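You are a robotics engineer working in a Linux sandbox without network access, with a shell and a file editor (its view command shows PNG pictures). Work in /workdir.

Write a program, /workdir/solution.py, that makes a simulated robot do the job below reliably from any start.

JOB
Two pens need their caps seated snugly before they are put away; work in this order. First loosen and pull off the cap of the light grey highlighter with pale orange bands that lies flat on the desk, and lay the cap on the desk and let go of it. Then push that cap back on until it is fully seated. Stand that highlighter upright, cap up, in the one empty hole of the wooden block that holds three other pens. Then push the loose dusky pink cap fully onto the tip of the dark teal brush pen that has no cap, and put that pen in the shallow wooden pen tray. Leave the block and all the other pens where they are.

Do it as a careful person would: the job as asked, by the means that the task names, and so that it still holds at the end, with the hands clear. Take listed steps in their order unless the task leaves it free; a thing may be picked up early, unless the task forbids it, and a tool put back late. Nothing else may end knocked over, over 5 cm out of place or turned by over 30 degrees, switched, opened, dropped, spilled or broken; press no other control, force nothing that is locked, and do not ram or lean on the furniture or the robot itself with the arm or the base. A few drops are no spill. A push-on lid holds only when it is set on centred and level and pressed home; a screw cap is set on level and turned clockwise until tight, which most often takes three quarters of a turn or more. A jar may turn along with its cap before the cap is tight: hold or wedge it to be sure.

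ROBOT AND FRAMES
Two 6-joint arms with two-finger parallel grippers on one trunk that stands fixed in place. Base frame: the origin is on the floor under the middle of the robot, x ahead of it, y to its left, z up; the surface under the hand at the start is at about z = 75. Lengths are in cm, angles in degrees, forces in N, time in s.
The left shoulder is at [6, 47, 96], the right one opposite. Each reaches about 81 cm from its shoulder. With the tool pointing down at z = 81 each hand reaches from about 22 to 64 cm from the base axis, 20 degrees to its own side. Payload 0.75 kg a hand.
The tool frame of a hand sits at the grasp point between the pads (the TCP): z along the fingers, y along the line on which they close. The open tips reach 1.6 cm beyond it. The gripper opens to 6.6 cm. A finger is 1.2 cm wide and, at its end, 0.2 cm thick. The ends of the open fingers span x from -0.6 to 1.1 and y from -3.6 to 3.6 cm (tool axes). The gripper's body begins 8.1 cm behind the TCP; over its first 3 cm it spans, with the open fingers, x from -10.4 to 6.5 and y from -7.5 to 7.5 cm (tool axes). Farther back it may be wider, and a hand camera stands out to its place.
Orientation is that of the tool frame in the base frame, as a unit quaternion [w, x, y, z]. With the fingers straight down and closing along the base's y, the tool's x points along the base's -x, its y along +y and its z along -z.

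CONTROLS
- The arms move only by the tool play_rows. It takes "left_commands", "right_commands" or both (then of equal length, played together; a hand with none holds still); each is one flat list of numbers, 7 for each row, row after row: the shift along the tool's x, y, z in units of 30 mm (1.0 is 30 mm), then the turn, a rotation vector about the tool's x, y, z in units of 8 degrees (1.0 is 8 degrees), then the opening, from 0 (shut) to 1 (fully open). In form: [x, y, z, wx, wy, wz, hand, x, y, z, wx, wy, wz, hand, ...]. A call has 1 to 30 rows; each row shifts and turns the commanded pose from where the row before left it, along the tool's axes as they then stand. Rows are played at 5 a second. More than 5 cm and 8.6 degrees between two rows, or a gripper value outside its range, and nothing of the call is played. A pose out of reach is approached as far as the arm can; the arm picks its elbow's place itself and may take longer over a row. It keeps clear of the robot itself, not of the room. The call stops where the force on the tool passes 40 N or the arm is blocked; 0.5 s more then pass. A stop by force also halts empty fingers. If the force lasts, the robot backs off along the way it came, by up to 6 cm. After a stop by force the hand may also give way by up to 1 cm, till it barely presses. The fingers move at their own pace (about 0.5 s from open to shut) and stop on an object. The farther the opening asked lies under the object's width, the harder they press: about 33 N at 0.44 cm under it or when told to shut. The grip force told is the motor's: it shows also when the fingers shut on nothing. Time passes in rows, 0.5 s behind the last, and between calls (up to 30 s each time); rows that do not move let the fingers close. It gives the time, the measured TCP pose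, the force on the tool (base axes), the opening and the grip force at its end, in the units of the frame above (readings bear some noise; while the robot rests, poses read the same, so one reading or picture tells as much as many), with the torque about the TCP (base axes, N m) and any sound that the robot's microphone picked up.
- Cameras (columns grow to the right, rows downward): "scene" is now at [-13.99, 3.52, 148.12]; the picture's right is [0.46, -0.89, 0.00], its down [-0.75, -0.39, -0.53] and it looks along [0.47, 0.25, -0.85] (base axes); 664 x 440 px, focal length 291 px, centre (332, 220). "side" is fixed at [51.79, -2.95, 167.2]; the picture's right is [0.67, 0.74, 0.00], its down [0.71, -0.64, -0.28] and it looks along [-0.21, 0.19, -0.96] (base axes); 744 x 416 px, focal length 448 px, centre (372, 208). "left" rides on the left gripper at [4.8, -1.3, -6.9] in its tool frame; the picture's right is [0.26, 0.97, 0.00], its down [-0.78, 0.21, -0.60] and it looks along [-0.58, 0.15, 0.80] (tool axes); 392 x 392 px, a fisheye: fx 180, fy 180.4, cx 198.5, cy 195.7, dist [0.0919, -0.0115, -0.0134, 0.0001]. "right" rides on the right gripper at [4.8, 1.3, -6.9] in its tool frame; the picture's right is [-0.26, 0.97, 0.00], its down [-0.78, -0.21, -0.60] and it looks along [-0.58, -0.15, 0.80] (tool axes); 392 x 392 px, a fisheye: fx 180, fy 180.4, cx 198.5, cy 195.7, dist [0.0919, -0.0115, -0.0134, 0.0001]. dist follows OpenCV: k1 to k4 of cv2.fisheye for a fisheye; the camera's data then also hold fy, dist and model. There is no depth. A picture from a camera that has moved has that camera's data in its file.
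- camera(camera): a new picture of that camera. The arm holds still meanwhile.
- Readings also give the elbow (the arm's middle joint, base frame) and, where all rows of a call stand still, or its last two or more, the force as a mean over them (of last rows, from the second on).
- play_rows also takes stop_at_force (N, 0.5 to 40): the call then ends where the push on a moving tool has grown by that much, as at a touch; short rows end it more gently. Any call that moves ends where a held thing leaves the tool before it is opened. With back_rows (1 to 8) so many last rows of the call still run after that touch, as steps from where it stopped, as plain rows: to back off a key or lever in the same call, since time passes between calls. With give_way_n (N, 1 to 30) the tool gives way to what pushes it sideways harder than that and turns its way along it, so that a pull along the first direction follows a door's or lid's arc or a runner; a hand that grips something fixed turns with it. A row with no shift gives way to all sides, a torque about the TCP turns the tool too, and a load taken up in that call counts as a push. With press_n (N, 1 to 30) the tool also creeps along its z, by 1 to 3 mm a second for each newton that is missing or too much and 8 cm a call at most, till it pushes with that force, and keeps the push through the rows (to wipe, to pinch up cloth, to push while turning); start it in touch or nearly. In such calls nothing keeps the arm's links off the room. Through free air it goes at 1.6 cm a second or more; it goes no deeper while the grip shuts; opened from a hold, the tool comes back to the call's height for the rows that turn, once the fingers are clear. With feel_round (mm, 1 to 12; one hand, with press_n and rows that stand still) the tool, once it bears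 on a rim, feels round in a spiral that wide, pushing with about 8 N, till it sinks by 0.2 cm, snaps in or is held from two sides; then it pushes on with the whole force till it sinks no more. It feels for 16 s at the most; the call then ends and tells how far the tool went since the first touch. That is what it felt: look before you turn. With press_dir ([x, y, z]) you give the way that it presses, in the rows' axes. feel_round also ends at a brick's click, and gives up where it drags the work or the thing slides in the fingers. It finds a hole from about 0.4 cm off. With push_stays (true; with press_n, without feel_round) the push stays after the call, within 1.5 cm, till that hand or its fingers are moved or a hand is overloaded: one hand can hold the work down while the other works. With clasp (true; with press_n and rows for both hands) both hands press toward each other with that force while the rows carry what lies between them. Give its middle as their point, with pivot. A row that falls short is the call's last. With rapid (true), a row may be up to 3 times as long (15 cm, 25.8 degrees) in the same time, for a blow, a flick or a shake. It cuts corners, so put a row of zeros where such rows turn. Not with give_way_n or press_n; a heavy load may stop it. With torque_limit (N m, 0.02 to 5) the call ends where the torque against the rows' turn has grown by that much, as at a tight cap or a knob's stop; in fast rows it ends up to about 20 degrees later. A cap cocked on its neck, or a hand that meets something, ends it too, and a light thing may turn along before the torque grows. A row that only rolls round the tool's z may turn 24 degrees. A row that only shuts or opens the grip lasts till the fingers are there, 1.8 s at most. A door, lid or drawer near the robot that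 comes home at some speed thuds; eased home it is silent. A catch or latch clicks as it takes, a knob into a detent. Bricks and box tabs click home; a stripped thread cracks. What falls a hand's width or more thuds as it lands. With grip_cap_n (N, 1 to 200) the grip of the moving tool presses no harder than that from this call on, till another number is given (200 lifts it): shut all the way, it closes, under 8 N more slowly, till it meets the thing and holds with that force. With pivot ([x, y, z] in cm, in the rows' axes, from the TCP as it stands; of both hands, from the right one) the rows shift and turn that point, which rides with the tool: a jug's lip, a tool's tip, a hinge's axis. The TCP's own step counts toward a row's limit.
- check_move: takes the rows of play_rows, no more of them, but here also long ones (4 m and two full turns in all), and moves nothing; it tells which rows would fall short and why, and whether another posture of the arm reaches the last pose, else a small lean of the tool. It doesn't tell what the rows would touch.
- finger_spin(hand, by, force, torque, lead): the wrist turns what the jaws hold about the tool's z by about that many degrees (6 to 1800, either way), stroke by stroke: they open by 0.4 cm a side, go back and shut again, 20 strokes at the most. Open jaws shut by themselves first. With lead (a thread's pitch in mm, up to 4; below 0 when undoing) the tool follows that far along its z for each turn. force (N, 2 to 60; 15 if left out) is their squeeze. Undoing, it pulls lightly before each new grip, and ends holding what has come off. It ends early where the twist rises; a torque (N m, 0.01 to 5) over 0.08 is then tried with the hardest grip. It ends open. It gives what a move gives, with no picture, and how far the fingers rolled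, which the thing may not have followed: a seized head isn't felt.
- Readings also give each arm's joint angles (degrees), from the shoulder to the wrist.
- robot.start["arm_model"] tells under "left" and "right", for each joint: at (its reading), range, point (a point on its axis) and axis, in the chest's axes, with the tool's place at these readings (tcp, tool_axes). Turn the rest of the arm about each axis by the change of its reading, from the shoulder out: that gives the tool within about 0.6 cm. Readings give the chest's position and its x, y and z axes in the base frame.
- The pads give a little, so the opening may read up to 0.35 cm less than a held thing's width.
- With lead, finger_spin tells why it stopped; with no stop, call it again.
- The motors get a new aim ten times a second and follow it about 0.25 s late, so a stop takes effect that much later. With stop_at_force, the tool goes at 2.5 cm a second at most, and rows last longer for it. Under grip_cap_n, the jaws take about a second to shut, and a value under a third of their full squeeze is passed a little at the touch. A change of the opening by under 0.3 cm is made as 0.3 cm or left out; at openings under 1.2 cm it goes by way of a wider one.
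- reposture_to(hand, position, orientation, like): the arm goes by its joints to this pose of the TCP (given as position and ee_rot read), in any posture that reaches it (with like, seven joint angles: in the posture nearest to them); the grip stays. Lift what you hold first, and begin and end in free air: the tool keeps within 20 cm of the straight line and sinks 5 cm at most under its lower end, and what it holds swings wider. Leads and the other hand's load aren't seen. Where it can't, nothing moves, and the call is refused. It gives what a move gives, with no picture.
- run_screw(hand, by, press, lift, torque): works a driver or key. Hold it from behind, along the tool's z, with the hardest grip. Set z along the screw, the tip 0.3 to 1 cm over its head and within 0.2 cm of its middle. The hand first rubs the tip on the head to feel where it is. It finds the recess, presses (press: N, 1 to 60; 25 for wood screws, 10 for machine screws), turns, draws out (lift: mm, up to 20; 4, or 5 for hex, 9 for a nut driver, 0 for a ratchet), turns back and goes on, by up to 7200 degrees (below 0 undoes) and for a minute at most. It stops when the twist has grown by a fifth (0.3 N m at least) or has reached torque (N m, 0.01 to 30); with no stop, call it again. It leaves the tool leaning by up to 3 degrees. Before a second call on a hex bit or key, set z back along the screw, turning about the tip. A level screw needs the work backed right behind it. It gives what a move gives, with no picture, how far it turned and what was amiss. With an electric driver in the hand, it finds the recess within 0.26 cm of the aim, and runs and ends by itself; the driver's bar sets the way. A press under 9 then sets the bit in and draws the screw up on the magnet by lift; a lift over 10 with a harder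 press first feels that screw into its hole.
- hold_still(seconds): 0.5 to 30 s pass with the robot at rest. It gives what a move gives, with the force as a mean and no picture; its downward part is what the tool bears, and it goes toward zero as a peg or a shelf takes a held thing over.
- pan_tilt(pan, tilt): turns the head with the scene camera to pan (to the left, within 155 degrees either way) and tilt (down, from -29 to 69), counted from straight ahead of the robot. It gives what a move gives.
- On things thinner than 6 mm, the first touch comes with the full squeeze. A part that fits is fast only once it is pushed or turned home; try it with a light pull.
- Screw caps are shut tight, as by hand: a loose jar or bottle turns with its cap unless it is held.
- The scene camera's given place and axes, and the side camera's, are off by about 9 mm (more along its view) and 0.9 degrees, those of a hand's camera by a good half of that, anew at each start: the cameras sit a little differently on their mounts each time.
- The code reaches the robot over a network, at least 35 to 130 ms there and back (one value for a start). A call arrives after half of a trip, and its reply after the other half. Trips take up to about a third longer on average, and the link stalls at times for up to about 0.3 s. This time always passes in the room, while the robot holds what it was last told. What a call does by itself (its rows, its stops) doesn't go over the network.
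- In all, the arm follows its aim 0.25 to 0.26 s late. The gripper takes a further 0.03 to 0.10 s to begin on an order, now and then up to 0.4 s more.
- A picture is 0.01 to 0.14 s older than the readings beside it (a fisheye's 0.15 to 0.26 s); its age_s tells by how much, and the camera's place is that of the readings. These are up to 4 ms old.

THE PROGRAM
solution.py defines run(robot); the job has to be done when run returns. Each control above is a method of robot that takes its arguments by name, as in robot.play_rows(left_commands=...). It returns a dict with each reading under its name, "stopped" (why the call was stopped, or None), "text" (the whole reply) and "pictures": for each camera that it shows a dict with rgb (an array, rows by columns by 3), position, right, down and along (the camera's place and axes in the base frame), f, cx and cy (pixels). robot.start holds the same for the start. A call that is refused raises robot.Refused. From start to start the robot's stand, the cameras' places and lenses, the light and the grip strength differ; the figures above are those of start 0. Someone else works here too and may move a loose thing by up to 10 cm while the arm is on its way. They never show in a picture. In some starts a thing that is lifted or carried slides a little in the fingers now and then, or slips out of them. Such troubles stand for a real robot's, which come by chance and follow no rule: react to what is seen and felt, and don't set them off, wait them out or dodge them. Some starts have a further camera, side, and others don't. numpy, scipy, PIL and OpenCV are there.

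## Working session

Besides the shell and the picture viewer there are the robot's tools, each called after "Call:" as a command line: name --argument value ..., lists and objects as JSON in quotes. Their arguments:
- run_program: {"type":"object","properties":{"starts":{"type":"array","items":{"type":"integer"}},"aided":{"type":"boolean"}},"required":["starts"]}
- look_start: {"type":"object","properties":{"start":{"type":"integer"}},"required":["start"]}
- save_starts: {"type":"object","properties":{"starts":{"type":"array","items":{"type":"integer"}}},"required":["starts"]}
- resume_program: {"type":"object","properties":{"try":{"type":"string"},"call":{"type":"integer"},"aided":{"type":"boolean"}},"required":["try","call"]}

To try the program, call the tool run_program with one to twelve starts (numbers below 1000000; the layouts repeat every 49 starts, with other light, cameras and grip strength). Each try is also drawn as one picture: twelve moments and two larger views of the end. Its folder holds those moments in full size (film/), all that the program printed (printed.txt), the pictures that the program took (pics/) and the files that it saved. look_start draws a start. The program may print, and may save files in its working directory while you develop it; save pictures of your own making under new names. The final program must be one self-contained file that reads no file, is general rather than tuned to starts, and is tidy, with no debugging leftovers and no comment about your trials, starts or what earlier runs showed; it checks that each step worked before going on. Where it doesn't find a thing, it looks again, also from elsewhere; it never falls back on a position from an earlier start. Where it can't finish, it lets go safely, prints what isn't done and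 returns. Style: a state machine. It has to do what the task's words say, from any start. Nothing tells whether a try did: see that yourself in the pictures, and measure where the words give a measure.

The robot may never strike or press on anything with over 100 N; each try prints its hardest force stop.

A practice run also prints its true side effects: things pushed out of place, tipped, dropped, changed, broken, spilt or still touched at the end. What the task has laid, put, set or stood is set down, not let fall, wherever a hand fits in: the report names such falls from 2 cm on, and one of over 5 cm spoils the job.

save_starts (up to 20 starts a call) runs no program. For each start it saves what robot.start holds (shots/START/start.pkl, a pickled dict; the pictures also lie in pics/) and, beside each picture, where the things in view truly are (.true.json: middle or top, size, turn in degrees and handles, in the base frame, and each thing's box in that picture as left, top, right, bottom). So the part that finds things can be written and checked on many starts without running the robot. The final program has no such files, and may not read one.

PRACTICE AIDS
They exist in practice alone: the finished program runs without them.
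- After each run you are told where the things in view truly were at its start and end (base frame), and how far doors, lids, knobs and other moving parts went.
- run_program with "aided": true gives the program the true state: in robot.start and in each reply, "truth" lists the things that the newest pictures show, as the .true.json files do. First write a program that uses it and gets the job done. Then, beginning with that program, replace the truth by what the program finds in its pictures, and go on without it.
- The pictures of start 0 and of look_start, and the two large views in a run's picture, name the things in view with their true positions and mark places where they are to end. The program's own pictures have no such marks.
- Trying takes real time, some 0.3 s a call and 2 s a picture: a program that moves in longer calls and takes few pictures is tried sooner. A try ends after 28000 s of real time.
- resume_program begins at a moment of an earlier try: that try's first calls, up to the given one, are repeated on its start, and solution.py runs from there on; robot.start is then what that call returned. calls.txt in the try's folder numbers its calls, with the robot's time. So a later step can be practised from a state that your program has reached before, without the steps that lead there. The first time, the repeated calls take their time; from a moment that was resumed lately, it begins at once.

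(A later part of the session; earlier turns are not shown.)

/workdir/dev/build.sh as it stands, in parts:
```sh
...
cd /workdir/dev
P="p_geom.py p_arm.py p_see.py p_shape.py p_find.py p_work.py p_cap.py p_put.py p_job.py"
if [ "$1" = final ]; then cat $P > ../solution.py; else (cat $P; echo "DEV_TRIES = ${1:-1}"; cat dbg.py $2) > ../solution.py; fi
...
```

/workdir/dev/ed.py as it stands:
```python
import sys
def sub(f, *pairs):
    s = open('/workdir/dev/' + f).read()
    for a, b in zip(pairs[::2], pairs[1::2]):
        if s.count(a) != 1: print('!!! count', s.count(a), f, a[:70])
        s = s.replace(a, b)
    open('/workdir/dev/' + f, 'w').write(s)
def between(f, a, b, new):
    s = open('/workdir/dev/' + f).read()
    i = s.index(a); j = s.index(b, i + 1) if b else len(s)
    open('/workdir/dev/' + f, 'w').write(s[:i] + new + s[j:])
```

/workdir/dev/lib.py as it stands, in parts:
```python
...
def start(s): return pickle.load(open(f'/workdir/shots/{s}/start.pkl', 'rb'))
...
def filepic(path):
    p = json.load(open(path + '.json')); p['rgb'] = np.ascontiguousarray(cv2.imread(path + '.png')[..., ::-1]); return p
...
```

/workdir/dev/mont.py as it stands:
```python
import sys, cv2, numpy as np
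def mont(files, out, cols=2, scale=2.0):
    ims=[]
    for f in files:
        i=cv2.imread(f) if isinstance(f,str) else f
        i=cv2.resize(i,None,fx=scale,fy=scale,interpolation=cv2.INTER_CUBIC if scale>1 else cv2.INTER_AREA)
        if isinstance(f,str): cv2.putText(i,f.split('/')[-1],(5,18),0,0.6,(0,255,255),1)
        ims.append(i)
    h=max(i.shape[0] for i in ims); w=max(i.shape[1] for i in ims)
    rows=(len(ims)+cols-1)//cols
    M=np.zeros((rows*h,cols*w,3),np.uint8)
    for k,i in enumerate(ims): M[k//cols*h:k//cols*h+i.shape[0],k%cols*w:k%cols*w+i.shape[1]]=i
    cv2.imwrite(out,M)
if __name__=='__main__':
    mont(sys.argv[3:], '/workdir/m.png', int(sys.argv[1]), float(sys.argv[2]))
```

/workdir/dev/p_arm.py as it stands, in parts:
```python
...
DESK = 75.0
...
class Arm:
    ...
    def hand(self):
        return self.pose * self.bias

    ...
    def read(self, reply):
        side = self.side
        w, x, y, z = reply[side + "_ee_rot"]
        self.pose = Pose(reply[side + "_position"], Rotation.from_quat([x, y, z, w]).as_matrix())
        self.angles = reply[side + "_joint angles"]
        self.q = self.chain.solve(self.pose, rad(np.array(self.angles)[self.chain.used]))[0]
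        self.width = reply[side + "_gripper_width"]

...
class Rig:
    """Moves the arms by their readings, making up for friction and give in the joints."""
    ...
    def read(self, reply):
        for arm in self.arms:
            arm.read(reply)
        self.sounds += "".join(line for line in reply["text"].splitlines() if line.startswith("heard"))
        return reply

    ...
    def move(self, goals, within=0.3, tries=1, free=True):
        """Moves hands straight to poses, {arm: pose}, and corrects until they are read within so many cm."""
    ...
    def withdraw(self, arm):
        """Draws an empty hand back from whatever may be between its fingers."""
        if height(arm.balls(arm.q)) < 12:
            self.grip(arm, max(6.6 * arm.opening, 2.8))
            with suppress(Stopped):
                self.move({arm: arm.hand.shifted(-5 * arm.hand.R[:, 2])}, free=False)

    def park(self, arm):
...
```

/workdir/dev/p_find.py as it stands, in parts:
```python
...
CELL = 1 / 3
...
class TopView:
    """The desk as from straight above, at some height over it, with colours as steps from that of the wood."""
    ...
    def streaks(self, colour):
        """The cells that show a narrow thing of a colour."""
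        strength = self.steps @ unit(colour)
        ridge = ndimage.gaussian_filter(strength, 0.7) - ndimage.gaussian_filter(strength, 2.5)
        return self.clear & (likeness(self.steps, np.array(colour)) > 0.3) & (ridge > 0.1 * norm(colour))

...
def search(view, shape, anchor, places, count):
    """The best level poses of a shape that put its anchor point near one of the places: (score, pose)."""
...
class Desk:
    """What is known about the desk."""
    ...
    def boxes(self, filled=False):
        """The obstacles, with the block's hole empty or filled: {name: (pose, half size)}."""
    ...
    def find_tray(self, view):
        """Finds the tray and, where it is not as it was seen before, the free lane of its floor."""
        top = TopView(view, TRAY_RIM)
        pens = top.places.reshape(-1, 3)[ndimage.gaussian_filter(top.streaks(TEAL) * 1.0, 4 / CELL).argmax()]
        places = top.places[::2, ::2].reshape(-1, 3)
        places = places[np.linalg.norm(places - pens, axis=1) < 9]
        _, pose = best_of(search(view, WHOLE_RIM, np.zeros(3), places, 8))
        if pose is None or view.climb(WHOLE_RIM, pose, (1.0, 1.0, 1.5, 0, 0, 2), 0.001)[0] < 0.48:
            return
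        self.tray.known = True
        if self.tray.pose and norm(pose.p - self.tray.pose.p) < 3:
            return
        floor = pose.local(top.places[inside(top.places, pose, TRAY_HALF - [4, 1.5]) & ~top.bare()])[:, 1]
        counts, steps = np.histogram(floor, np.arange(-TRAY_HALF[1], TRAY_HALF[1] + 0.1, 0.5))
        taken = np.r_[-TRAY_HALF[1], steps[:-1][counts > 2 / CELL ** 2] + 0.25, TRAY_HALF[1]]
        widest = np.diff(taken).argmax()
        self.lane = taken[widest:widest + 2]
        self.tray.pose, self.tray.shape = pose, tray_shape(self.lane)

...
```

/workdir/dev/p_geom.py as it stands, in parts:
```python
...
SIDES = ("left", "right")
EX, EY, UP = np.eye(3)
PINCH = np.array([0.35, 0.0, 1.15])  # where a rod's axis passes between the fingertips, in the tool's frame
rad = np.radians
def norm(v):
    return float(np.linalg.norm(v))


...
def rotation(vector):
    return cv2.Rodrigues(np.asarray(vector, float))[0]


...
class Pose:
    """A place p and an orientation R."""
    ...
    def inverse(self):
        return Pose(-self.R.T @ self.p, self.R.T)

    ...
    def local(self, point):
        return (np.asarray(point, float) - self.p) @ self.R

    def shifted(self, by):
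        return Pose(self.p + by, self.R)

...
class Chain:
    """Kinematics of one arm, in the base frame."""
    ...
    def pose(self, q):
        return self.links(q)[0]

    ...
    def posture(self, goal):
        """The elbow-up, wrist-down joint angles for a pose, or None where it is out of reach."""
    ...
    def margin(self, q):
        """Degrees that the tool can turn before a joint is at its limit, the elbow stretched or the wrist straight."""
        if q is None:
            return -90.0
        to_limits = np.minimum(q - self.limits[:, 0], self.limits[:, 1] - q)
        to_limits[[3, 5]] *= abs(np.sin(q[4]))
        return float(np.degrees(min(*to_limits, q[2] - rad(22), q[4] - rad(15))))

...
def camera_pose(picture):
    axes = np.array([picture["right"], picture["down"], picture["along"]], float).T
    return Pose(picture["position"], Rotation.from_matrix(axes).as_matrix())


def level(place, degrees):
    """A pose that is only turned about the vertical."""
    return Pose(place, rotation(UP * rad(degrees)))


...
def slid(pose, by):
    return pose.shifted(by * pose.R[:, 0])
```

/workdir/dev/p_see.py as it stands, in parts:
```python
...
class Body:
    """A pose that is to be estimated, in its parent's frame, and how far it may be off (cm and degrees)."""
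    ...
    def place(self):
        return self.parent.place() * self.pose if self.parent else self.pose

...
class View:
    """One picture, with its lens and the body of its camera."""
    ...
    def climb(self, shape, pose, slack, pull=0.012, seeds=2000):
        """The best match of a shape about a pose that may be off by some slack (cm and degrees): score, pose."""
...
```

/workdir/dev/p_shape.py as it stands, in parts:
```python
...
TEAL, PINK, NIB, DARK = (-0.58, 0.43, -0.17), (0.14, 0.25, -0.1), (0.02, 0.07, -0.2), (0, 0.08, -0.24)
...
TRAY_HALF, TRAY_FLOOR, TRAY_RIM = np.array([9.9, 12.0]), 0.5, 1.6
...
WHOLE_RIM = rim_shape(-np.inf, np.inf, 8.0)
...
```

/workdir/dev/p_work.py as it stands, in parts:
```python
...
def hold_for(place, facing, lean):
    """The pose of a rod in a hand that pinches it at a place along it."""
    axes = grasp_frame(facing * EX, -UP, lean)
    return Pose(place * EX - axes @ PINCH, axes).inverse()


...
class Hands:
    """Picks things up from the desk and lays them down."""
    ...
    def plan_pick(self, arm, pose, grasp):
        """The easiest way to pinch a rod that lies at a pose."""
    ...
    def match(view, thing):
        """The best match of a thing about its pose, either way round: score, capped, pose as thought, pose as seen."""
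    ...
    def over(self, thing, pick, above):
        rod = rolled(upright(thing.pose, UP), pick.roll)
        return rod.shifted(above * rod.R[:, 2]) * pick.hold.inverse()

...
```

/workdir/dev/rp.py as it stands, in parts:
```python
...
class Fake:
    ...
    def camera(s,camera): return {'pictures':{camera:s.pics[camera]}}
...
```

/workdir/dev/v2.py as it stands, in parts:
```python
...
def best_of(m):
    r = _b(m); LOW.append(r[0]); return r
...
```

```bash
cd /workdir/dev; awk '/^== cap_brush/{p=1} p' ../runs/034_start54/log.txt | grep -vE "SEE" | cut -c1-200 | head -90; grep -B8 -m1 "^== cap_brush" ../runs/034_start54/log.txt | cut -c1-200; tail -4 t24_v2.txt; awk '{print $7}' t24_v2.txt | sort -n | head -8 | tr '\n' ' '
```

```text
== cap_brush call 214 t 493.9 cpu 56
  TROUBLE 214 the pink cap is out of reach
== recover call 214 t 493.9 cpu 56
   travel 217 l to [29.65 42.   98.85] err [ 0.1  -0.22  0.06] margin 48 [ 12. -21. 122.   0.  78.  11.]
== clear call 217 t 511.4 cpu 57
== survey call 217 t 511.4 cpu 57
  tray (array([-12.  ,  -2.25]), '[29.54 20.52 76.6 ] hd -0.3 el 0.0', 0.35)
  find brush pen True [51.21 17.77 75.5 ] hd -179.3 el -0.0 0.68 true [54.1, 18.0, 75.5] y-90.0 t90
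  find pink cap True [32.73  2.11 75.64] hd -179.3 el -0.0 0.77 
== cap_brush call 219 t 512.7 cpu 61
   travel 222 l to [32.73  2.11 83.64] err [0.42 0.05 0.78] margin 25 [55. 45. 61.  8. 80. 54.]
   look 223 [0.87]
      l w 5.51 bias [ 0.87 -0.3  -0.17] [0.52 2.73 0.95]
  recognised pink cap False [34.01  2.48 75.64] hd -177.9 el -0.0 true [35.6, 2.0, 75.6] y-90.0 t91
  pinch pink cap left 13.7 hold at 2.40 y 0.00 deep -0.00 lean 10.0 yaw 0.0 roll 0
   move 226 l err [0.06 0.04 0.02] 0.2deg at [34.07  2.52 79.16]
   look 227 [0.89]
      l w 4.5 bias [ 1.34 -0.14 -0.07] [0.28 3.29 1.33]
   move 229 l err [ 0.14 -0.04  0.07] 0.2deg at [34.21  2.41 77.01]
   look 230 [0.9]
      l w 2.81 bias [ 1.53 -0.07 -0.  ] [0.27 2.47 1.19]
   move 232 l err [ 0.02 -0.01 -0.08] 0.1deg at [34.12  2.44 76.56]
   move 233 l err [ 0.15 -0.13  0.33] 0.4deg at [34.25  2.32 75.87]
   move 236 l err [ 0.01 -0.01  0.12] 0.2deg at [34.33  2.54 80.45]
   look 237 [0.65]
      l w 1.19 bias [ 1.53 -0.07 -0.  ] [0.27 2.47 1.19] hold at 2.34 y 0.06 deep 0.09 lean 8.4 yaw 0.9 true [35.6, 2.2, 80.3] y-92.0 t91
  place [29.   -3.6  75.64] hd -90.0 el 0.0
   travel 239 l to [29.06 -5.94 79.23] err [ 0.21 -0.02 -0.01] margin 18 [ 65.  50.  62.   4.  61. 155.]
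   move 240 l err [ 0.14  0.1  -0.17] 0.3deg at [29.2  -5.84 78.25]
   move 241 l err [ 0.09  0.12 -0.22] 0.4deg at [29.14 -5.83 77.75]
   move 242 l err [ 0.13 -0.02 -0.07] 0.2deg at [29.19 -5.96 77.45]
   move 243 l err [ 0.17  0.03 -0.11] 0.4deg at [29.23 -5.91 76.96]
   move 244 l err [ 0.14  0.17 -0.22] 0.5deg at [29.2  -5.78 76.4 ]
   move 245 l err [ 0.1   0.04 -0.06] 0.4deg at [29.16 -5.9  76.11]
   move 246 l err [ 0.1   0.15 -0.08] 0.5deg at [29.16 -5.79 75.64]
   move 247 l err [0.25 0.06 0.23] 0.5deg at [29.31 -5.88 75.5 ]
   move 248 l err [ 0.31 -0.08  0.69] 0.7deg at [29.37 -6.02 75.52]
  rests pink cap -0.21
   move 251 l err [ 0.17  0.02 -0.03] 0.4deg at [29.75 -6.   78.74]
   move 253 l err [ 0.15 -0.01 -0.1 ] 0.4deg at [29.87 -6.04 81.64]
   look 254 [0.85]
      l w 5.47 bias [-0.04 -0.09 -0.19] [0.07 1.5  0.5 ]
  recognised pink cap False [29.23 -6.21 75.64] hd -89.2 el -0.0 true [29.0, -6.8, 75.6] y-3.0 t91
  TROUBLE 254 the left arm cannot reach that far
   travel 256 l to [48.31 17.74 83.5 ] err [-0.01 -0.21  0.12] margin 14 [30. 56. 43. 11. 98. 31.]
   look 257 [0.92]
      l w 5.47 bias [ 1.05 -0.31  0.03] [ 0.23 -0.48  0.86]
  recognised brush pen False [52.79 18.35 75.49] hd -177.6 el 0.1 true [54.1, 18.0, 75.5] y-90.0 t90
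  pinch brush pen left 14.3 hold at -2.20 y 0.00 deep -0.00 lean 20.0 yaw 0.0 roll 0
   move 260 l err [ 0.24 -0.19  0.25] 0.9deg at [50.14 18.04 79.25]
   look 261 [0.91]
      l w 4.5 bias [ 1.13 -0.1   0.35] [-0.05 -1.62  0.96]
   move 264 l err [ 1.06 -0.61  2.95] 3.7deg at [50.97 17.59 79.75]
   look 265 [0.9]
      l w 2.81 bias [ 1.15 -0.03  0.53] [-0.09 -2.06  0.93]
   move 267 l err [ 1.87 -0.96  6.23] 7.1deg at [51.8  17.23 82.73]
   move 268 l err [ 2.17 -1.19  7.28] 8.1deg at [52.09 16.99 82.68]
  TROUBLE 270 the fingers missed the brush pen
== recover call 270 t 623.8 cpu 65
  TROUBLE 272 the left arm cannot reach that far
== recover call 272 t 626.5 cpu 65
  TROUBLE 273 the left arm cannot reach that far
== recover call 273 t 627.6 cpu 65
  TROUBLE 274 the left arm cannot reach that far
== recover call 274 t 628.6 cpu 65
  TROUBLE 275 the left arm cannot reach that far
== give_up call 275 t 629.7 cpu 65
== recover call 275 t 629.7 cpu 65
  TROUBLE 276 the left arm cannot reach that far
   travel 277 l to [29.65 42.   98.85] err [-0.23 -0.14 -1.3 ] margin 50 [ 12. -19. 124.   0.  76.  11.]
END 277 636.6 ['cap_brush', 'put_in_tray', 'review', 'inspect']
  tray False
   travel 208 r to [ 36.88 -12.   100.18] err [-0.18 -0.28 -0.06] margin 49 [  60.    9.   93.  -29.   64. -111.]
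  tray False
   travel 211 r to [ 29.65 -42.    98.85] err [ 0.17 -0.06 -0.45] margin 48 [ 11. -19. 122.   1.  78.  10.]
   travel 213 l to [ 36.88  24.   100.18] err [-0.14  0.15 -0.18] margin 42 [  49.   -8.  115.  -27.   57. -119.]
  tray (array([-12.  ,  -2.25]), '[32.66 20.85 76.6 ] hd 4.6 el -0.0', 0.8)
  find brush pen True [53.92 19.71 75.5 ] hd -175.0 el -0.0 0.75 true [54.1, 18.0, 75.5] y-90.0 t90
  find pink cap True [57.37 -2.21 75.64] hd -48.7 el 0.0 0.38 
== cap_brush call 214 t 493.9 cpu 56
           ~~~~~~~~~~~~~~~~~~~~~~~~~~~~~~~~~~~~~~~~~~~~~~~~~~~~~~~^^
    raise self._value
ValueError: min() iterable argument is empty
        
```

View /workdir/runs/034_start54/film.png

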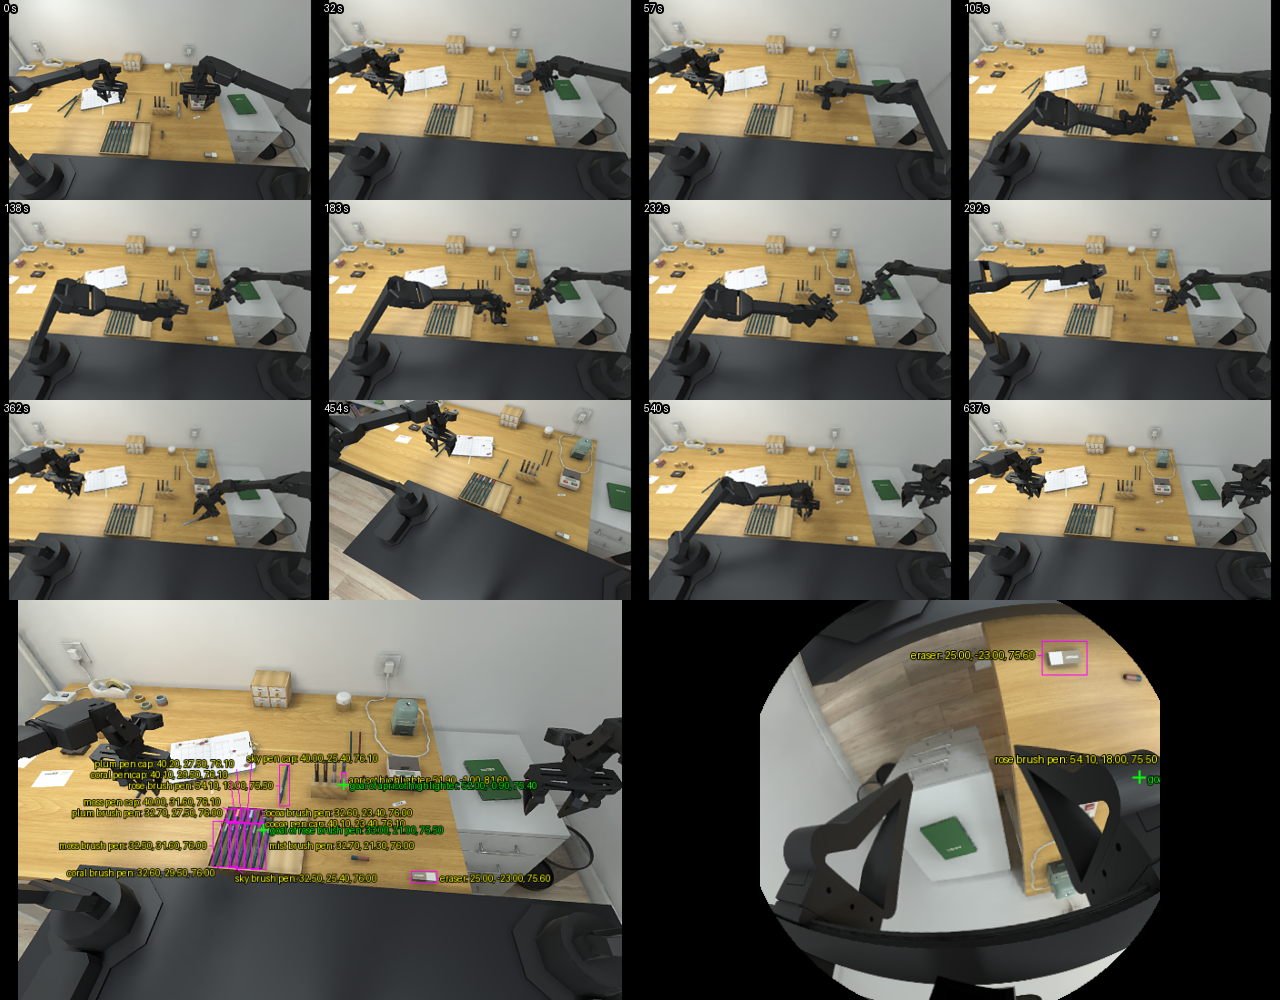

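```bash
cd /workdir/dev; export OMP_NUM_THREADS=1; python - <<'E'
from lib import *
st=start(0); ch=Chain(st,'left')
for r in pickle.load(open('../runs/034_start54/rec.pkl','rb')):
    if 255<=r['n']<=277 and r['side']=='left':
        print(r['n'], len(r['aims']), 'q0',np.degrees(r['q0']).round(1),'aim',np.degrees(r['aims'][-1]).round(1),'q1',np.degrees(r['q1']).round(1), 'aimp',ch.pose(r['aims'][-1]).p,'p',ch.pose(r['q1']).p, 'm', round(ch.margin(r['q1'])))
E
sed -n '/^class Chain/,$p' p_geom.py; grep -n "tray\|block" ../runs/034_start54/log.txt | grep -v SEE | cut -c1-150 | head -20; grep -n "!!" ../runs/034_start54/log.txt
```

```text
256 47 q0 [ 64.8  47.9  60.5   2.6  63.2 154.8] aim [30.3 54.2 44.3 11.  97.4 30.6] q1 [30.3 55.7 43.1 10.8 98.2 30.9] aimp [49.02 17.45 85.41] p [49.02 17.55 84.6 ] m 14
258 4 q0 [30.3 55.7 43.1 10.8 98.2 30.9] aim [30.3 54.2 44.3 11.  97.4 30.6] q1 [30.3 55.7 43.1 10.9 98.2 30.9] aimp [49.02 17.45 85.41] p [49.02 17.5  84.65] m 14
259 11 q0 [30.3 55.7 43.1 10.9 98.2 30.9] aim [28.2 65.3 31.9 10.8 99.5 31.3] q1 [ 28.3  67.   29.7  10.7 100.8  31.6] aimp [51.73 18.31 80.64] p [51.6  18.26 80.04] m 3
260 7 q0 [ 28.3  67.   29.7  10.7 100.8  31.6] aim [28.1 65.2 32.1 10.6 99.2 31.3] q1 [28.1 66.7 30.5 10.6 99.9 31.4] aimp [51.79 18.4  80.57] p [51.82 18.44 79.9 ] m 3
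262 4 q0 [28.1 66.7 30.5 10.6 99.9 31.4] aim [28.1 65.2 32.1 10.6 99.2 31.3] q1 [ 28.1  66.8  29.9  10.6 100.3  31.4] aimp [51.79 18.4  80.57] p [51.86 18.43 80.05] m 3
263 11 q0 [ 28.1  66.8  29.9  10.6 100.3  31.4] aim [ 28.   70.7  25.2  11.4 101.7  31.8] q1 [ 28.   70.   21.8  11.3 103.5  32.4] aimp [52.   18.2  78.57] p [52.74 17.84 80.84] m 0
264 11 q0 [ 28.   70.   21.8  11.3 103.5  32.4] aim [ 28.   70.9  25.4  11.3 101.4  31.6] q1 [ 28.   69.6  22.8  11.2 102.6  32. ] aimp [51.95 18.25 78.21] p [52.8  17.82 80.73] m 0
266 11 q0 [ 28.   69.6  22.8  11.2 102.6  32. ] aim [ 27.9  74.1  20.3  11.7 104.3  32.1] q1 [ 27.9  70.   14.8  11.7 107.   32.8] aimp [51.94 18.24 77.68] p [53.68 17.33 84.3 ] m -7
267 11 q0 [ 27.9  70.   14.8  11.7 107.   32.8] aim [ 27.9  74.4  20.5  11.6 104.   31.9] q1 [ 27.9  69.5  16.4  11.5 106.1  32.5] aimp [51.87 18.31 77.27] p [53.65 17.42 83.97] m -6
268 11 q0 [ 27.9  69.5  16.4  11.5 106.1  32.5] aim [ 27.9  75.9  20.5  11.5 102.8  31.7] q1 [ 27.9  70.5  14.4  11.8 106.2  32.4] aimp [51.76 18.36 75.76] p [53.93 17.2  83.94] m -8
269 2 q0 [ 27.9  70.5  14.4  11.8 106.2  32.4] aim [ 27.9  71.3  17.2  11.5 104.2  31.9] q1 [ 27.9  69.5  15.9  11.5 104.9  32.1] aimp [53.61 17.44 81.67] p [54.15 17.14 84.11] m -6
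270 4 q0 [ 27.9  69.5  15.9  11.5 104.9  32.1] aim [ 27.9  67.5  17.2  11.5 104.2  31.9] q1 [ 27.9  69.7  14.8  11.6 105.5  32.2] aimp [54.35 17.05 85.41] p [54.19 17.14 84.38] m -7
272 4 q0 [ 27.9  69.4  15.4  11.5 105.2  32.1] aim [ 27.9  67.5  17.2  11.5 104.2  31.9] q1 [ 27.9  70.9  14.2  11.7 105.7  32.3] aimp [54.35 17.05 85.41] p [54.05 17.15 83.57] m -8
277 25 q0 [ 27.9  69.8  16.2  11.7 104.6  32. ] aim [ 11.7 -19.3 124.6   0.1  76.4  11.2] q1 [ 11.9 -19.4 124.1   0.4  76.4  11.3] aimp [29.56 42.08 98.44] p [29.77 41.87 98.72] m 50
class Chain:
    """Kinematics of one arm, in the base frame."""

    WEIGHTS = np.array([1, 1, 1, 20, 20, 20.0])

    def __init__(self, start, side):
        model = start["arm_model"][side]
        chest = Pose(start["chest position"], np.array(start["chest axes"], float).T)
        self.used = [i for i, axis in enumerate(model["axis"]) if norm(axis) > 0.5]
        self.at = rad(np.array(model["at"])[self.used])
        self.limits = rad(np.array(model["range"])[self.used])
        self.points = chest.point(np.array(model["point"])[self.used])
        self.axes = unit(np.array(model["axis"])[self.used] @ chest.R.T)
        axes = Rotation.from_matrix(np.array(model["tool_axes"]).T).as_matrix()
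        self.tool = chest * Pose(model["tcp"], axes)

    def links(self, q):
        """The tool's pose, and a point on and the axis of every joint."""
        R, t, points, axes = np.eye(3), np.zeros(3), [], []
        for axis, point, turn in zip(self.axes, self.points, q - self.at):
            points.append(R @ point + t)
            axes.append(R @ axis)
            step = rotation(axis * turn)
            t, R = t + R @ (point - step @ point), R @ step
        return Pose(t, R) * self.tool, np.array(points), np.array(axes)

    def pose(self, q):
        return self.links(q)[0]

    def jacobian(self, q):
        pose, points, axes = self.links(q)
        return pose, np.vstack([np.cross(axes, pose.p - points).T, axes.T])

    def solve(self, goal, q):
        """Joint angles for a pose, iterated from q, and what is left of the error."""
        q = np.array(q, float)
        for _ in range(40):
            pose, J = self.jacobian(q)
            error = np.r_[goal.p - pose.p, rotation_vector(goal.R @ pose.R.T)] * self.WEIGHTS
            if norm(error) < 1e-3:
                break
            J = J * self.WEIGHTS[:, None]
            step = np.linalg.solve(J.T @ J + np.eye(6) * min(4.0, error @ error + 1e-3), J.T @ error)
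            q += step * min(1.0, 0.5 / np.abs(step).max())
        return q, norm(error)

    def posture(self, goal):
        """The elbow-up, wrist-down joint angles for a pose, or None where it is out of reach."""
        shoulder, wrist = self.points[1], goal.point(self.tool.local(self.points[4]))
        out, was = wrist - shoulder, self.points[4] - shoulder
        if norm(out) > norm(self.points[2] - shoulder) + norm(self.points[4] - self.points[2]):
            return None
        swing = np.arctan2(np.cross(was, out)[2], was[:2] @ out[:2]) * self.axes[0][2]
        q = np.array([self.at[0] + swing, rad(30), rad(70), 0.0, rad(60), 0.0])
        turn = self.pose(q).R.T @ goal.R
        q[5] = np.arctan2(turn[1, 0] - turn[0, 1], turn[0, 0] + turn[1, 1]) * np.sign(self.axes[5] @ self.tool.R[:, 2])
        q, error = self.solve(goal, q)
        if q[4] < 0:
            q, error = self.solve(goal, q * [1, 1, 1, 1, -1, 1] + [0, 0, 0, np.pi, 0, np.pi])
        return (q + np.pi) % (2 * np.pi) - np.pi if error < 0.05 else None

    def margin(self, q):
        """Degrees that the tool can turn before a joint is at its limit, the elbow stretched or the wrist straight."""
        if q is None:
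            return -90.0
        to_limits = np.minimum(q - self.limits[:, 0], self.limits[:, 1] - q)
        to_limits[[3, 5]] *= abs(np.sin(q[4]))
        return float(np.degrees(min(*to_limits, q[2] - rad(22), q[4] - rad(15))))

    def allowed(self, q):
        return np.clip(q, self.limits[:, 0] + rad(2.5), self.limits[:, 1] - rad(2.5))


def grasp_frame(axis, approach, lean):
    """Tool axes for holding a rod whose axis points to the camera's side, that end leading by lean degrees."""
    approach = unit(across(np.asarray(approach, float), axis))
    z = np.cos(rad(lean)) * approach + np.sin(rad(lean)) * axis
    x = np.cos(rad(lean)) * axis - np.sin(rad(lean)) * approach
    return np.column_stack([x, np.cross(z, x), z])


def camera_pose(picture):
    axes = np.array([picture["right"], picture["down"], picture["along"]], float).T
    return Pose(picture["position"], Rotation.from_matrix(axes).as_matrix())


def level(place, degrees):
    """A pose that is only turned about the vertical."""
    return Pose(place, rotation(UP * rad(degrees)))


def upright(pose, up):
    """The same rod, with its z axis rolled towards a direction."""
    x = pose.R[:, 0]
    z = unit(across(up, x))
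    return Pose(pose.p, np.column_stack([x, np.cross(z, x), z]))


def rolled(pose, degrees):
    return pose * Pose(np.zeros(3), rotation(EX * rad(degrees)))


def slid(pose, by):
    return pose.shifted(by * pose.R[:, 0])
5:  block ('[48.12  3.19 80.8 ] hd 90.7 el 0.0', np.float64(-3.9), 0.72)
6:  tray (array([-12.  ,  -2.25]), '[29.54 20.52 76.6 ] hd -0.1 el -0.0', 0.35)
283:  tray False
284:  tray False
285:  tray False
287:  tray False
290:  tray (array([-12.  ,  -2.25]), '[32.66 20.85 76.6 ] hd 4.6 el -0.0', 0.8)
299:  tray (array([-12.  ,  -2.25]), '[29.54 20.52 76.6 ] hd -0.3 el 0.0', 0.35)
371:END 277 636.6 ['cap_brush', 'put_in_tray', 'review', 'inspect']
56:  !! 53 play_rows None ['heard: pop']
170:  !! 128 play_rows None ['heard: snap']
```

```bash
cd /workdir/dev; export OMP_NUM_THREADS=1; python - <<'E'
from lib import *
st=start(5); ch=Chain(st,'left'); print(np.degrees(ch.limits))
pose=slid(level((52.79,18.35,75.49),-177.6),5.1)
for bias in (Pose([1.05,-.31,.03],rotation(rad([.23,-.48,.86]))),Pose([1.13,-.1,.35],rotation(rad([-.05,-1.62,.96]))),Pose([1.15,-.03,.53],rotation(rad([-.09,-2.06,.93])))):
  for above in (8,3.5,1.3,0):
    g=pose.shifted(above*UP)*hold_for(-2.2,1,20).inverse()*bias.inverse()
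    q=ch.posture(g); print(above,g.p,None if q is None else np.degrees(q).round(1),ch.margin(q))
for lean in (28,20,10):
  for x in (51.2,54.1):
    g=slid(level((x,18,75.49),180),5.1)*hold_for(-2.2,1,lean).inverse(); q=ch.posture(g); print(lean,x,np.degrees(q).round(1),ch.margin(q))
E
grep -h "pinch brush pen left" ../runs/03[034]*/log.txt | cut -c1-100 | sort | uniq -c | sort -rn | head -50 | awk '{print $6,$9,$15,$19}' | tr '\n' ';'
```

```text
[[-175.  175.]
 [-104.   70.]
 [   2.  178.]
 [-175.  175.]
 [-105.  126.]
 [-175.  175.]]
8 [51.59 18.63 84.11] [ 28.2  64.5  26.8  10.5 106.4  32.7] 4.84602070134635
3.5 [51.59 18.63 79.61] [ 28.2  66.7  31.1  10.2 100.   31.6] 3.281834488774768
1.3 [51.59 18.63 77.41] [28.2 68.6 31.6 10.2 97.7 31.1] 1.4109404648905237
0 [51.59 18.63 76.11] [28.2 69.9 31.4 10.1 96.5 30.9] 0.10067889957546859
8 [51.79 18.43 84.36] [ 28.   70.8  14.1  11.8 113.5  34.3] -7.87302320668301
3.5 [51.79 18.43 79.86] [ 28.   70.2  23.9  11.2 104.5  32.4] -0.20251445803506837
1.3 [51.79 18.43 77.66] [ 28.   71.9  24.7  11.1 102.1  31.9] -1.8987802851649391
0 [51.79 18.43 76.36] [ 28.   73.2  24.5  11.  100.9  31.6] -3.210043663256559
8 [51.88 18.36 84.51] None -90.0
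3.5 [51.88 18.36 80.01] [ 27.9  72.5  19.   11.6 107.4  32.9] -3.008113083507477
1.3 [51.88 18.36 77.81] [ 27.9  74.   20.3  11.4 104.7  32.3] -3.964700240819532
0 [51.88 18.36 76.51] [ 27.9  75.3  20.1  11.4 103.6  32.1] -5.283291707373694
28 51.2 [ 28.9  73.   26.8  13.6 104.8  29.5] -2.995058563826946
13.9 -2.20 10.0 0;13.4 -2.20 10.0 0;9.4 -2.20 10.0 10;2.4 -1.60 10.0 18;9.0 -2.20 10.0 10;7.7 -2.20 10.0 10;6.8 -2.20 10.0 18;6.4 -2.20 10.0 18;19.4 -2.20 28.0 0;19.3 -2.20 28.0 0;19.0 -2.20 28.0 0;18.5 -2.20 28.0 0;17.4 -2.20 28.0 0;16.7 -2.20 28.0 0;16.5 -2.20 20.0 0;15.5 -2.20 20.0 0;14.4 -2.20 10.0 0;14.3 -2.20 20.0 0;14.1 -2.20 10.0 0;14.0 -2.20 10.0 0;13.5 -2.20 10.0 0;13.3 -2.20 10.0 0;13.2 -2.20 10.0 0;13.0 -2.20 28.0 0;12.0 -2.20 10.0 0;11.9 -2.20 28.0 -10;11.5 -2.20 10.0 0;10.9 -1.60 10.0 0;10.8 -1.60 10.0 0;10.1 -2.20 10.0 10;10.0 -2.20 10.0 10;AttributeError: 'NoneType' object has no attribute 'degrees'

The above exception was the direct cause of the following exception:

Traceback (most recent call last):
  File "<stdin>", line 10, in <module>
TypeError: loop of ufunc does not support argument 0 of type NoneType which has no callable degrees method
```

```bash
cd /workdir/dev; export OMP_NUM_THREADS=1; cat > t27.py <<'E'
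from lib import *
from multiprocessing import Pool
def one(f):
    p = filepic(f[:-4]); view = View(p, Body(camera_pose(p)))
    top = TopView(view, TRAY_RIM)
    pens = top.places.reshape(-1, 3)[ndimage.gaussian_filter(top.streaks(TEAL) * 1.0, 4 / CELL).argmax()]
    places = top.places[::2, ::2].reshape(-1, 3)
    places = places[np.linalg.norm(places - pens, axis=1) < 9]
    found = search(view, WHOLE_RIM, np.zeros(3), places, 8)
    s, pose = best_of(found)
    s2, p2 = view.climb(WHOLE_RIM, pose, (1.0, 1.0, 1.5, 0, 0, 2), 0.001)
    other = [view.climb(WHOLE_RIM, q, (1.0, 1.0, 1.5, 0, 0, 2), 0.001)[0] for _, q in found if norm(q.p - pose.p) > 4 or abs(q.R[:, 0] @ pose.R[:, 0]) < 0.9][:2]
    return f.split('/')[3], os.path.basename(f), round(s, 2), round(s2, 2), pose.p[:2], p2.p, np.round(other, 2)
F = []
for d in sorted(glob.glob('/workdir/runs/03[0-4]*')):
    fs = sorted((f for f in glob.glob(d + '/pics/*scene.png') if '000_' not in f), key=lambda f: int(os.path.basename(f).split('_')[0]))
    F += fs if '034_start54' in d else fs[1:2]
for r in sorted(Pool(4).map(one, F), key=lambda r: r[3]): print(*r)
E
time python t27.py
```

```text
034_start54 239_scene.png 0.43 0.44 [27.68 23.55] [28.94 24.32 74.99] [0.6  0.55]
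034_start54 237_scene.png 0.45 0.45 [27.48 22.57] [28.01 22.96 75.79] [0.61 0.63]
034_start54 241_scene.png 0.45 0.45 [27.54 21.84] [27.9  22.05 76.13] [0.68 0.64]
033_start44 010_scene.png 0.45 0.55 [30.88 18.41] [31.95 19.34 75.31] [0.42 0.42]
034_start44 010_scene.png 0.44 0.56 [30.89 18.4 ] [31.96 19.35 75.3 ] [0.42 0.42]
031_start255 244_scene.png 0.6 0.61 [33.27 14.38] [33.78 14.77 75.75] [0.45 0.45]
032_start255 247_scene.png 0.6 0.61 [33.27 14.38] [33.8  14.78 75.75] [0.44 0.44]
033_start255 230_scene.png 0.6 0.61 [33.27 14.38] [33.76 14.74 75.78] [0.45 0.45]
034_start255 239_scene.png 0.61 0.61 [33.28 14.3 ] [33.28 14.3  76.6 ] [0.44 0.44]
034_start54 007_scene.png 0.44 0.61 [29.54 20.52] [31.59 21.7  73.87] [0.45 0.46]
031_start39 075_scene.png 0.6 0.62 [33.21 20.95] [34.1  21.66 75.13] [0.46 0.46]
031_start314159 240_scene.png 0.59 0.64 [33.78 20.23] [34.73 20.93 75.11] [0.43 0.43]
032_start39 075_scene.png 0.6 0.64 [33.21 20.9 ] [34.   21.58 75.27] [0.45 0.45]
033_start53 247_scene.png 0.62 0.64 [32.63 17.  ] [33.18 17.4  75.75] [0.46 0.46]
034_start54 257_scene.png 0.44 0.64 [29.54 20.52] [31.76 21.72 73.69] [0.46 0.45]
030_start35 241_scene.png 0.5 0.65 [32.18 19.04] [33.79 19.68 74.6 ] [0.42 0.42]
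030_start36 240_scene.png 0.56 0.65 [33.78 22.18] [35.03 22.87 74.92] [0.41 0.42]
030_start37 227_scene.png 0.65 0.65 [34.28 21.4 ] [34.28 21.4  76.6 ] [0.43 0.43]
030_start38 238_scene.png 0.64 0.65 [34.17 19.51] [34.4  19.71 76.16] [0.42 0.42]
031_start103 235_scene.png 0.58 0.65 [36.2  19.98] [37.12 20.31 75.43] [0.46 0.46]
031_start500004 256_scene.png 0.63 0.65 [34.73 21.94] [35.35 22.5  75.55] [0.41 0.41]
031_start999983 283_scene.png 0.65 0.65 [33.05 24.28] [33.05 24.28 76.6 ] [0.45 0.45]
033_start35 243_scene.png 0.5 0.65 [32.2  19.04] [33.93 19.79 74.33] [0.42 0.42]
033_start39 229_scene.png 0.6 0.65 [33.14 20.88] [33.97 21.59 75.32] [0.46 0.46]
033_start41 257_scene.png 0.57 0.65 [32.84 20.52] [33.85 21.2  75.17] [0.46 0.46]
033_start46 241_scene.png 0.55 0.65 [31.17 20.92] [32.29 21.53 75.03] [0.45 0.45]
033_start47 267_scene.png 0.65 0.65 [34.74 19.73] [34.74 19.73 76.6 ] [0.46 0.46]
034_start39 229_scene.png 0.61 0.65 [33.14 20.86] [33.91 21.52 75.45] [0.46 0.46]
030_start34 263_scene.png 0.64 0.66 [35.03 20.48] [34.69 20.26 77.17] [0.44 0.44]
031_start42 241_scene.png 0.56 0.66 [32.02 21.37] [33.65 22.28 74.42] [0.45 0.45]
031_start48 257_scene.png 0.56 0.66 [32.78 21.01] [34.05 21.74 74.85] [0.48 0.48]
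031_start70007 250_scene.png 0.62 0.66 [33.81 20.21] [34.39 20.62 75.7 ] [0.47 0.47]
033_start40 266_scene.png 0.64 0.66 [34.2  21.77] [33.99 21.62 76.97] [0.47 0.46]
033_start52 245_scene.png 0.56 0.66 [33.29 25.25] [34.23 25.69 75.32] [0.47 0.47]
030_start31 232_scene.png 0.67 0.67 [34.89 22.51] [34.79 22.44 76.76] [0.44 0.44]
030_start32 255_scene.png 0.63 0.67 [34.94 19.97] [34.43 19.47 77.52] [0.45 0.45]
031_start45 229_scene.png 0.67 0.67 [33.06 22.47] [33.06 22.47 76.6 ] [0.47 0.47]
032_start1480 228_scene.png 0.67 0.67 [35.38 15.97] [35.34 15.95 76.65] [0.47 0.47]
030_start33 226_scene.png 0.68 0.68 [33.57 21.32] [33.57 21.32 76.6 ] [0.45 0.45]
031_start1480 141_scene.png 0.68 0.68 [35.36 15.91] [35.27 15.85 76.76] [0.48 0.48]
031_start6021 251_scene.png 0.48 0.68 [30.32 19.92] [32.35 21.09 73.63] [0.45 0.45]
033_start1480 246_scene.png 0.67 0.68 [35.34 15.94] [35.07 15.82 77.09] [0.47 0.46]
033_start43 251_scene.png 0.63 0.68 [33.79 20.25] [34.34 20.66 75.74] [0.4 0.4]
034_start1480 316_scene.png 0.67 0.68 [35.39 15.97] [35.19 15.88 76.91] [0.47 0.47]
034_start55 296_scene.png 0.65 0.68 [33.67 26.36] [33.85 26.51 76.27] [0.46 0.46]
034_start43 232_scene.png 0.63 0.69 [33.83 20.26] [34.43 20.75 75.59] [0.4 0.4]
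034_start56 242_scene.png 0.62 0.69 [33.32 16.77] [34.36 17.34 75.13] [0.46 0.46]
real	0m51.332s
user	1m40.097s
sys	0m0.556s
```

```bash
cd /workdir/dev; export OMP_NUM_THREADS=1; PYTHONPATH=. python - <<'E'
from ed import *
sub('p_find.py', '''        _, pose = best_of(search(view, WHOLE_RIM, np.zeros(3), places, 8))
        if pose is None or view.climb(WHOLE_RIM, pose, (1.0, 1.0, 1.5, 0, 0, 2), 0.001)[0] < 0.48:
            return
        self.tray.known = True
''', '''        score, seen = best_of(view.climb(WHOLE_RIM, pose, (1.0, 1.0, 1.5, 0, 0, 2), 0.001)
                              for _, pose in search(view, WHOLE_RIM, np.zeros(3), places, 8))
        if score < 0.52:
            return
        ray = seen.p - view.camera.place().p
        pose, self.tray.known = seen.shifted(ray * (DESK + TRAY_RIM - seen.p[2]) / ray[2]), True
''')
sub('p_arm.py', '''            with suppress(Stopped):
                self.move({arm: arm.hand.shifted(-5 * arm.hand.R[:, 2])}, free=False)
''', '''            with suppress(Trouble):
                self.move({arm: arm.hand.shifted(-5 * arm.hand.R[:, 2])}, free=False)
''')
E
cat > t28.py <<'E'
from lib import *
from types import SimpleNamespace as NS
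st = start(5)
class R: start = st
desk = Desk(); 
for s in (-10, -5, 0):
    desk.block.pose = level((52, 8 + s, 80.8), 90); desk.hole = -3.9; desk.tray.pose = level((33, 26 + s, 76.6), 0)
    rig = Rig(R, desk.boxes(True)); h = Hands(rig, desk)
    for name, arm, thing, y, x0 in (('brush', rig.left, desk.brush, 23 + s, 54), ('marker', rig.right, desk.marker, -3 + s, 54.2)):
        out = []
        for dx in (-3, -1.5, 0, 1.5, 3):
            thing.pose = slid(level((x0 + dx, y, 75.5), 180), -(thing.forms[False][0].centre[0]))
            p = h.plan_pick(arm, thing.pose, thing.grasp)
            if p.hold:
                m = [round(arm.chain.margin(arm.chain.posture(h.over(thing, p, a)))) for a in (0, 8)]
                out.append(f"{p.hold.local(PINCH)[0]:.1f}/{np.degrees(np.arcsin(abs(p.hold.R[2,0]))):.0f}/{p.roll} m{m}")
            else: out.append('none')
        print(s, name, out)
E
python t28.py
```

```text
-10 brush ['-2.2/10/0 m[10, 16]', '-2.2/10/0 m[6, 12]', '-2.2/10/10 m[9, 17]', '-2.2/10/18 m[8, 18]', '-1.6/10/18 m[6, 16]']
-10 marker ['-3.5/10/-18 m[12, 22]', '-3.5/10/-18 m[9, 19]', '-3.5/10/-18 m[4, 14]', 'none', 'none']
-5 brush ['-2.2/20/0 m[9, 15]', '-2.2/10/0 m[14, 21]', '-2.2/10/0 m[11, 17]', '-2.2/10/0 m[7, 13]', '-2.2/10/10 m[8, 16]']
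-5 marker ['-3.5/10/-18 m[4, 15]', 'none', 'none', 'none', 'none']
0 brush ['-2.2/20/0 m[15, 22]', '-2.2/20/0 m[11, 18]', '-2.2/20/0 m[8, 14]', '-2.2/10/0 m[14, 20]', '-2.2/10/0 m[10, 16]']
0 marker ['none', 'none', 'none', 'none', 'none']
```

```bash
cd /workdir/dev; export OMP_NUM_THREADS=1; grep -h -m1 "recognised highlighter" ../runs/034*/log.txt | cut -c1-100;  cat > t29.py <<'E'
from lib import *
import re
st = start(0); CH = {s: Chain(st, s) for s in SIDES}
out = []
for d in sorted(glob.glob('/workdir/runs/03*') + glob.glob('/workdir/runs/02[789]*')):
    if not os.path.exists(d + '/rec.pkl'): continue
    rec = pickle.load(open(d + '/rec.pkl', 'rb')); L = open(d + '/log.txt').read().split('\n')
    name = None
    for l in L:
        m = re.match(r'  pinch (.*) (left|right) ([-\d.]+) .*lean ([\d.]+).*roll (.*)', l)
        if m: name = m; n0 = n
        if l.startswith('   look'):
            n = int(l.split()[1])
        if name and 'hold at' in l and l.startswith('      ' + name[2][0]):
            R = [r for r in rec if n0 <= r['n'] <= n and r['side'] == name[2]]
            ms = [CH[name[2]].margin(r['q1']) for r in R]; k = int(np.argmin(ms))
            out.append((round(ms[k], 1), name[1], name[3], name[4], name[5], os.path.basename(d), n, np.degrees(R[k]['q1']).round())); name = None
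print(len(out))
for o in sorted(out, key=lambda o: o[0])[:16]: print(*o)
E
python t29.py
```

```text
  recognised highlighter True [ 55.81 -13.46  75.55] hd -0.5 el 0.1 true [54.2, -13.0, 75.6] y-90.0 
  recognised highlighter True [ 55.29 -14.16  75.55] hd -0.8 el 0.0 true [54.2, -13.0, 75.6] y-90.0 
  recognised highlighter True [55.05 -7.92 75.55] hd -3.7 el 0.0 true [54.2, -8.0, 75.6] y-90.0 t90
  recognised highlighter True [55.06 -8.72 75.55] hd 0.4 el 0.1 true [54.2, -8.0, 75.6] y-90.0 t90
  recognised highlighter True [53.52 -8.13 75.55] hd 1.4 el 0.1 true [54.2, -8.0, 75.6] y-90.0 t90
  recognised highlighter True [53.29 -8.02 75.55] hd 0.4 el -0.0 true [54.2, -8.0, 75.6] y-90.0 t90
  recognised highlighter True [55.04 -3.04 75.55] hd -1.0 el 0.0 true [54.2, -3.0, 75.6] y-90.0 t90
  recognised highlighter True [ 55.07 -12.56  75.55] hd -1.9 el 0.0 true [54.2, -13.0, 75.6] y-90.0 
268
1.7 brush pen 13.0 28.0 0 033_start255 315 [  67.   62.   48.   -3.   46. -173.]
3.6 pink cap 17.7 28.0 0 033_start46 275 [ 46.  30. 117.  67.  19.  82.]
3.9 highlighter 15.2 28.0 0 029_start9 25 [  49.   66.   41.  -27.   57. -118.]
4.4 highlighter's cap 13.8 28.0 -10 028_start7 201 [ 66.  52.  70.  -5.  29. 166.]
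4.7 highlighter 15.6 28.0 0 028_start6 25 [  49.   65.   42.  -25.   57. -119.]
4.8 brush pen 11.9 28.0 -10 033_start1480 362 [ 63.  65.  42.  22.  60. 143.]
4.9 highlighter 15.7 28.0 0 029_start6 24 [  49.   65.   42.  -25.   56. -120.]
5.1 highlighter's cap 12.2 28.0 0 028_start4 514 [  68.   65.   43.  -22.   52. -129.]
7.0 brush pen 13.9 10.0 0 033_start35 228 [30. 63. 43.  5. 86. 25.]
7.1 brush pen 15.5 20.0 0 033_start52 228 [24. 63. 44.  9. 91. 25.]
7.4 brush pen 13.9 10.0 0 030_start35 226 [30. 63. 43.  5. 86. 25.]
7.7 brush pen 16.0 20.0 0 028_start3 309 [24. 62. 45.  9. 91. 25.]
7.8 pink cap 15.3 20.0 0 033_start52 246 [  70.   62.   47.  -23.   63. -102.]
8.0 pink cap 13.5 20.0 0 034_start55 293 [  70.   62.   47.  -25.   64. -100.]
8.2 brush pen 9.4 10.0 10 034_start56 223 [31. 62. 45. 16. 78. 30.]
8.3 brush pen 15.7 20.0 0 029_start9 272 [25. 62. 47.  9. 88. 25.]
```

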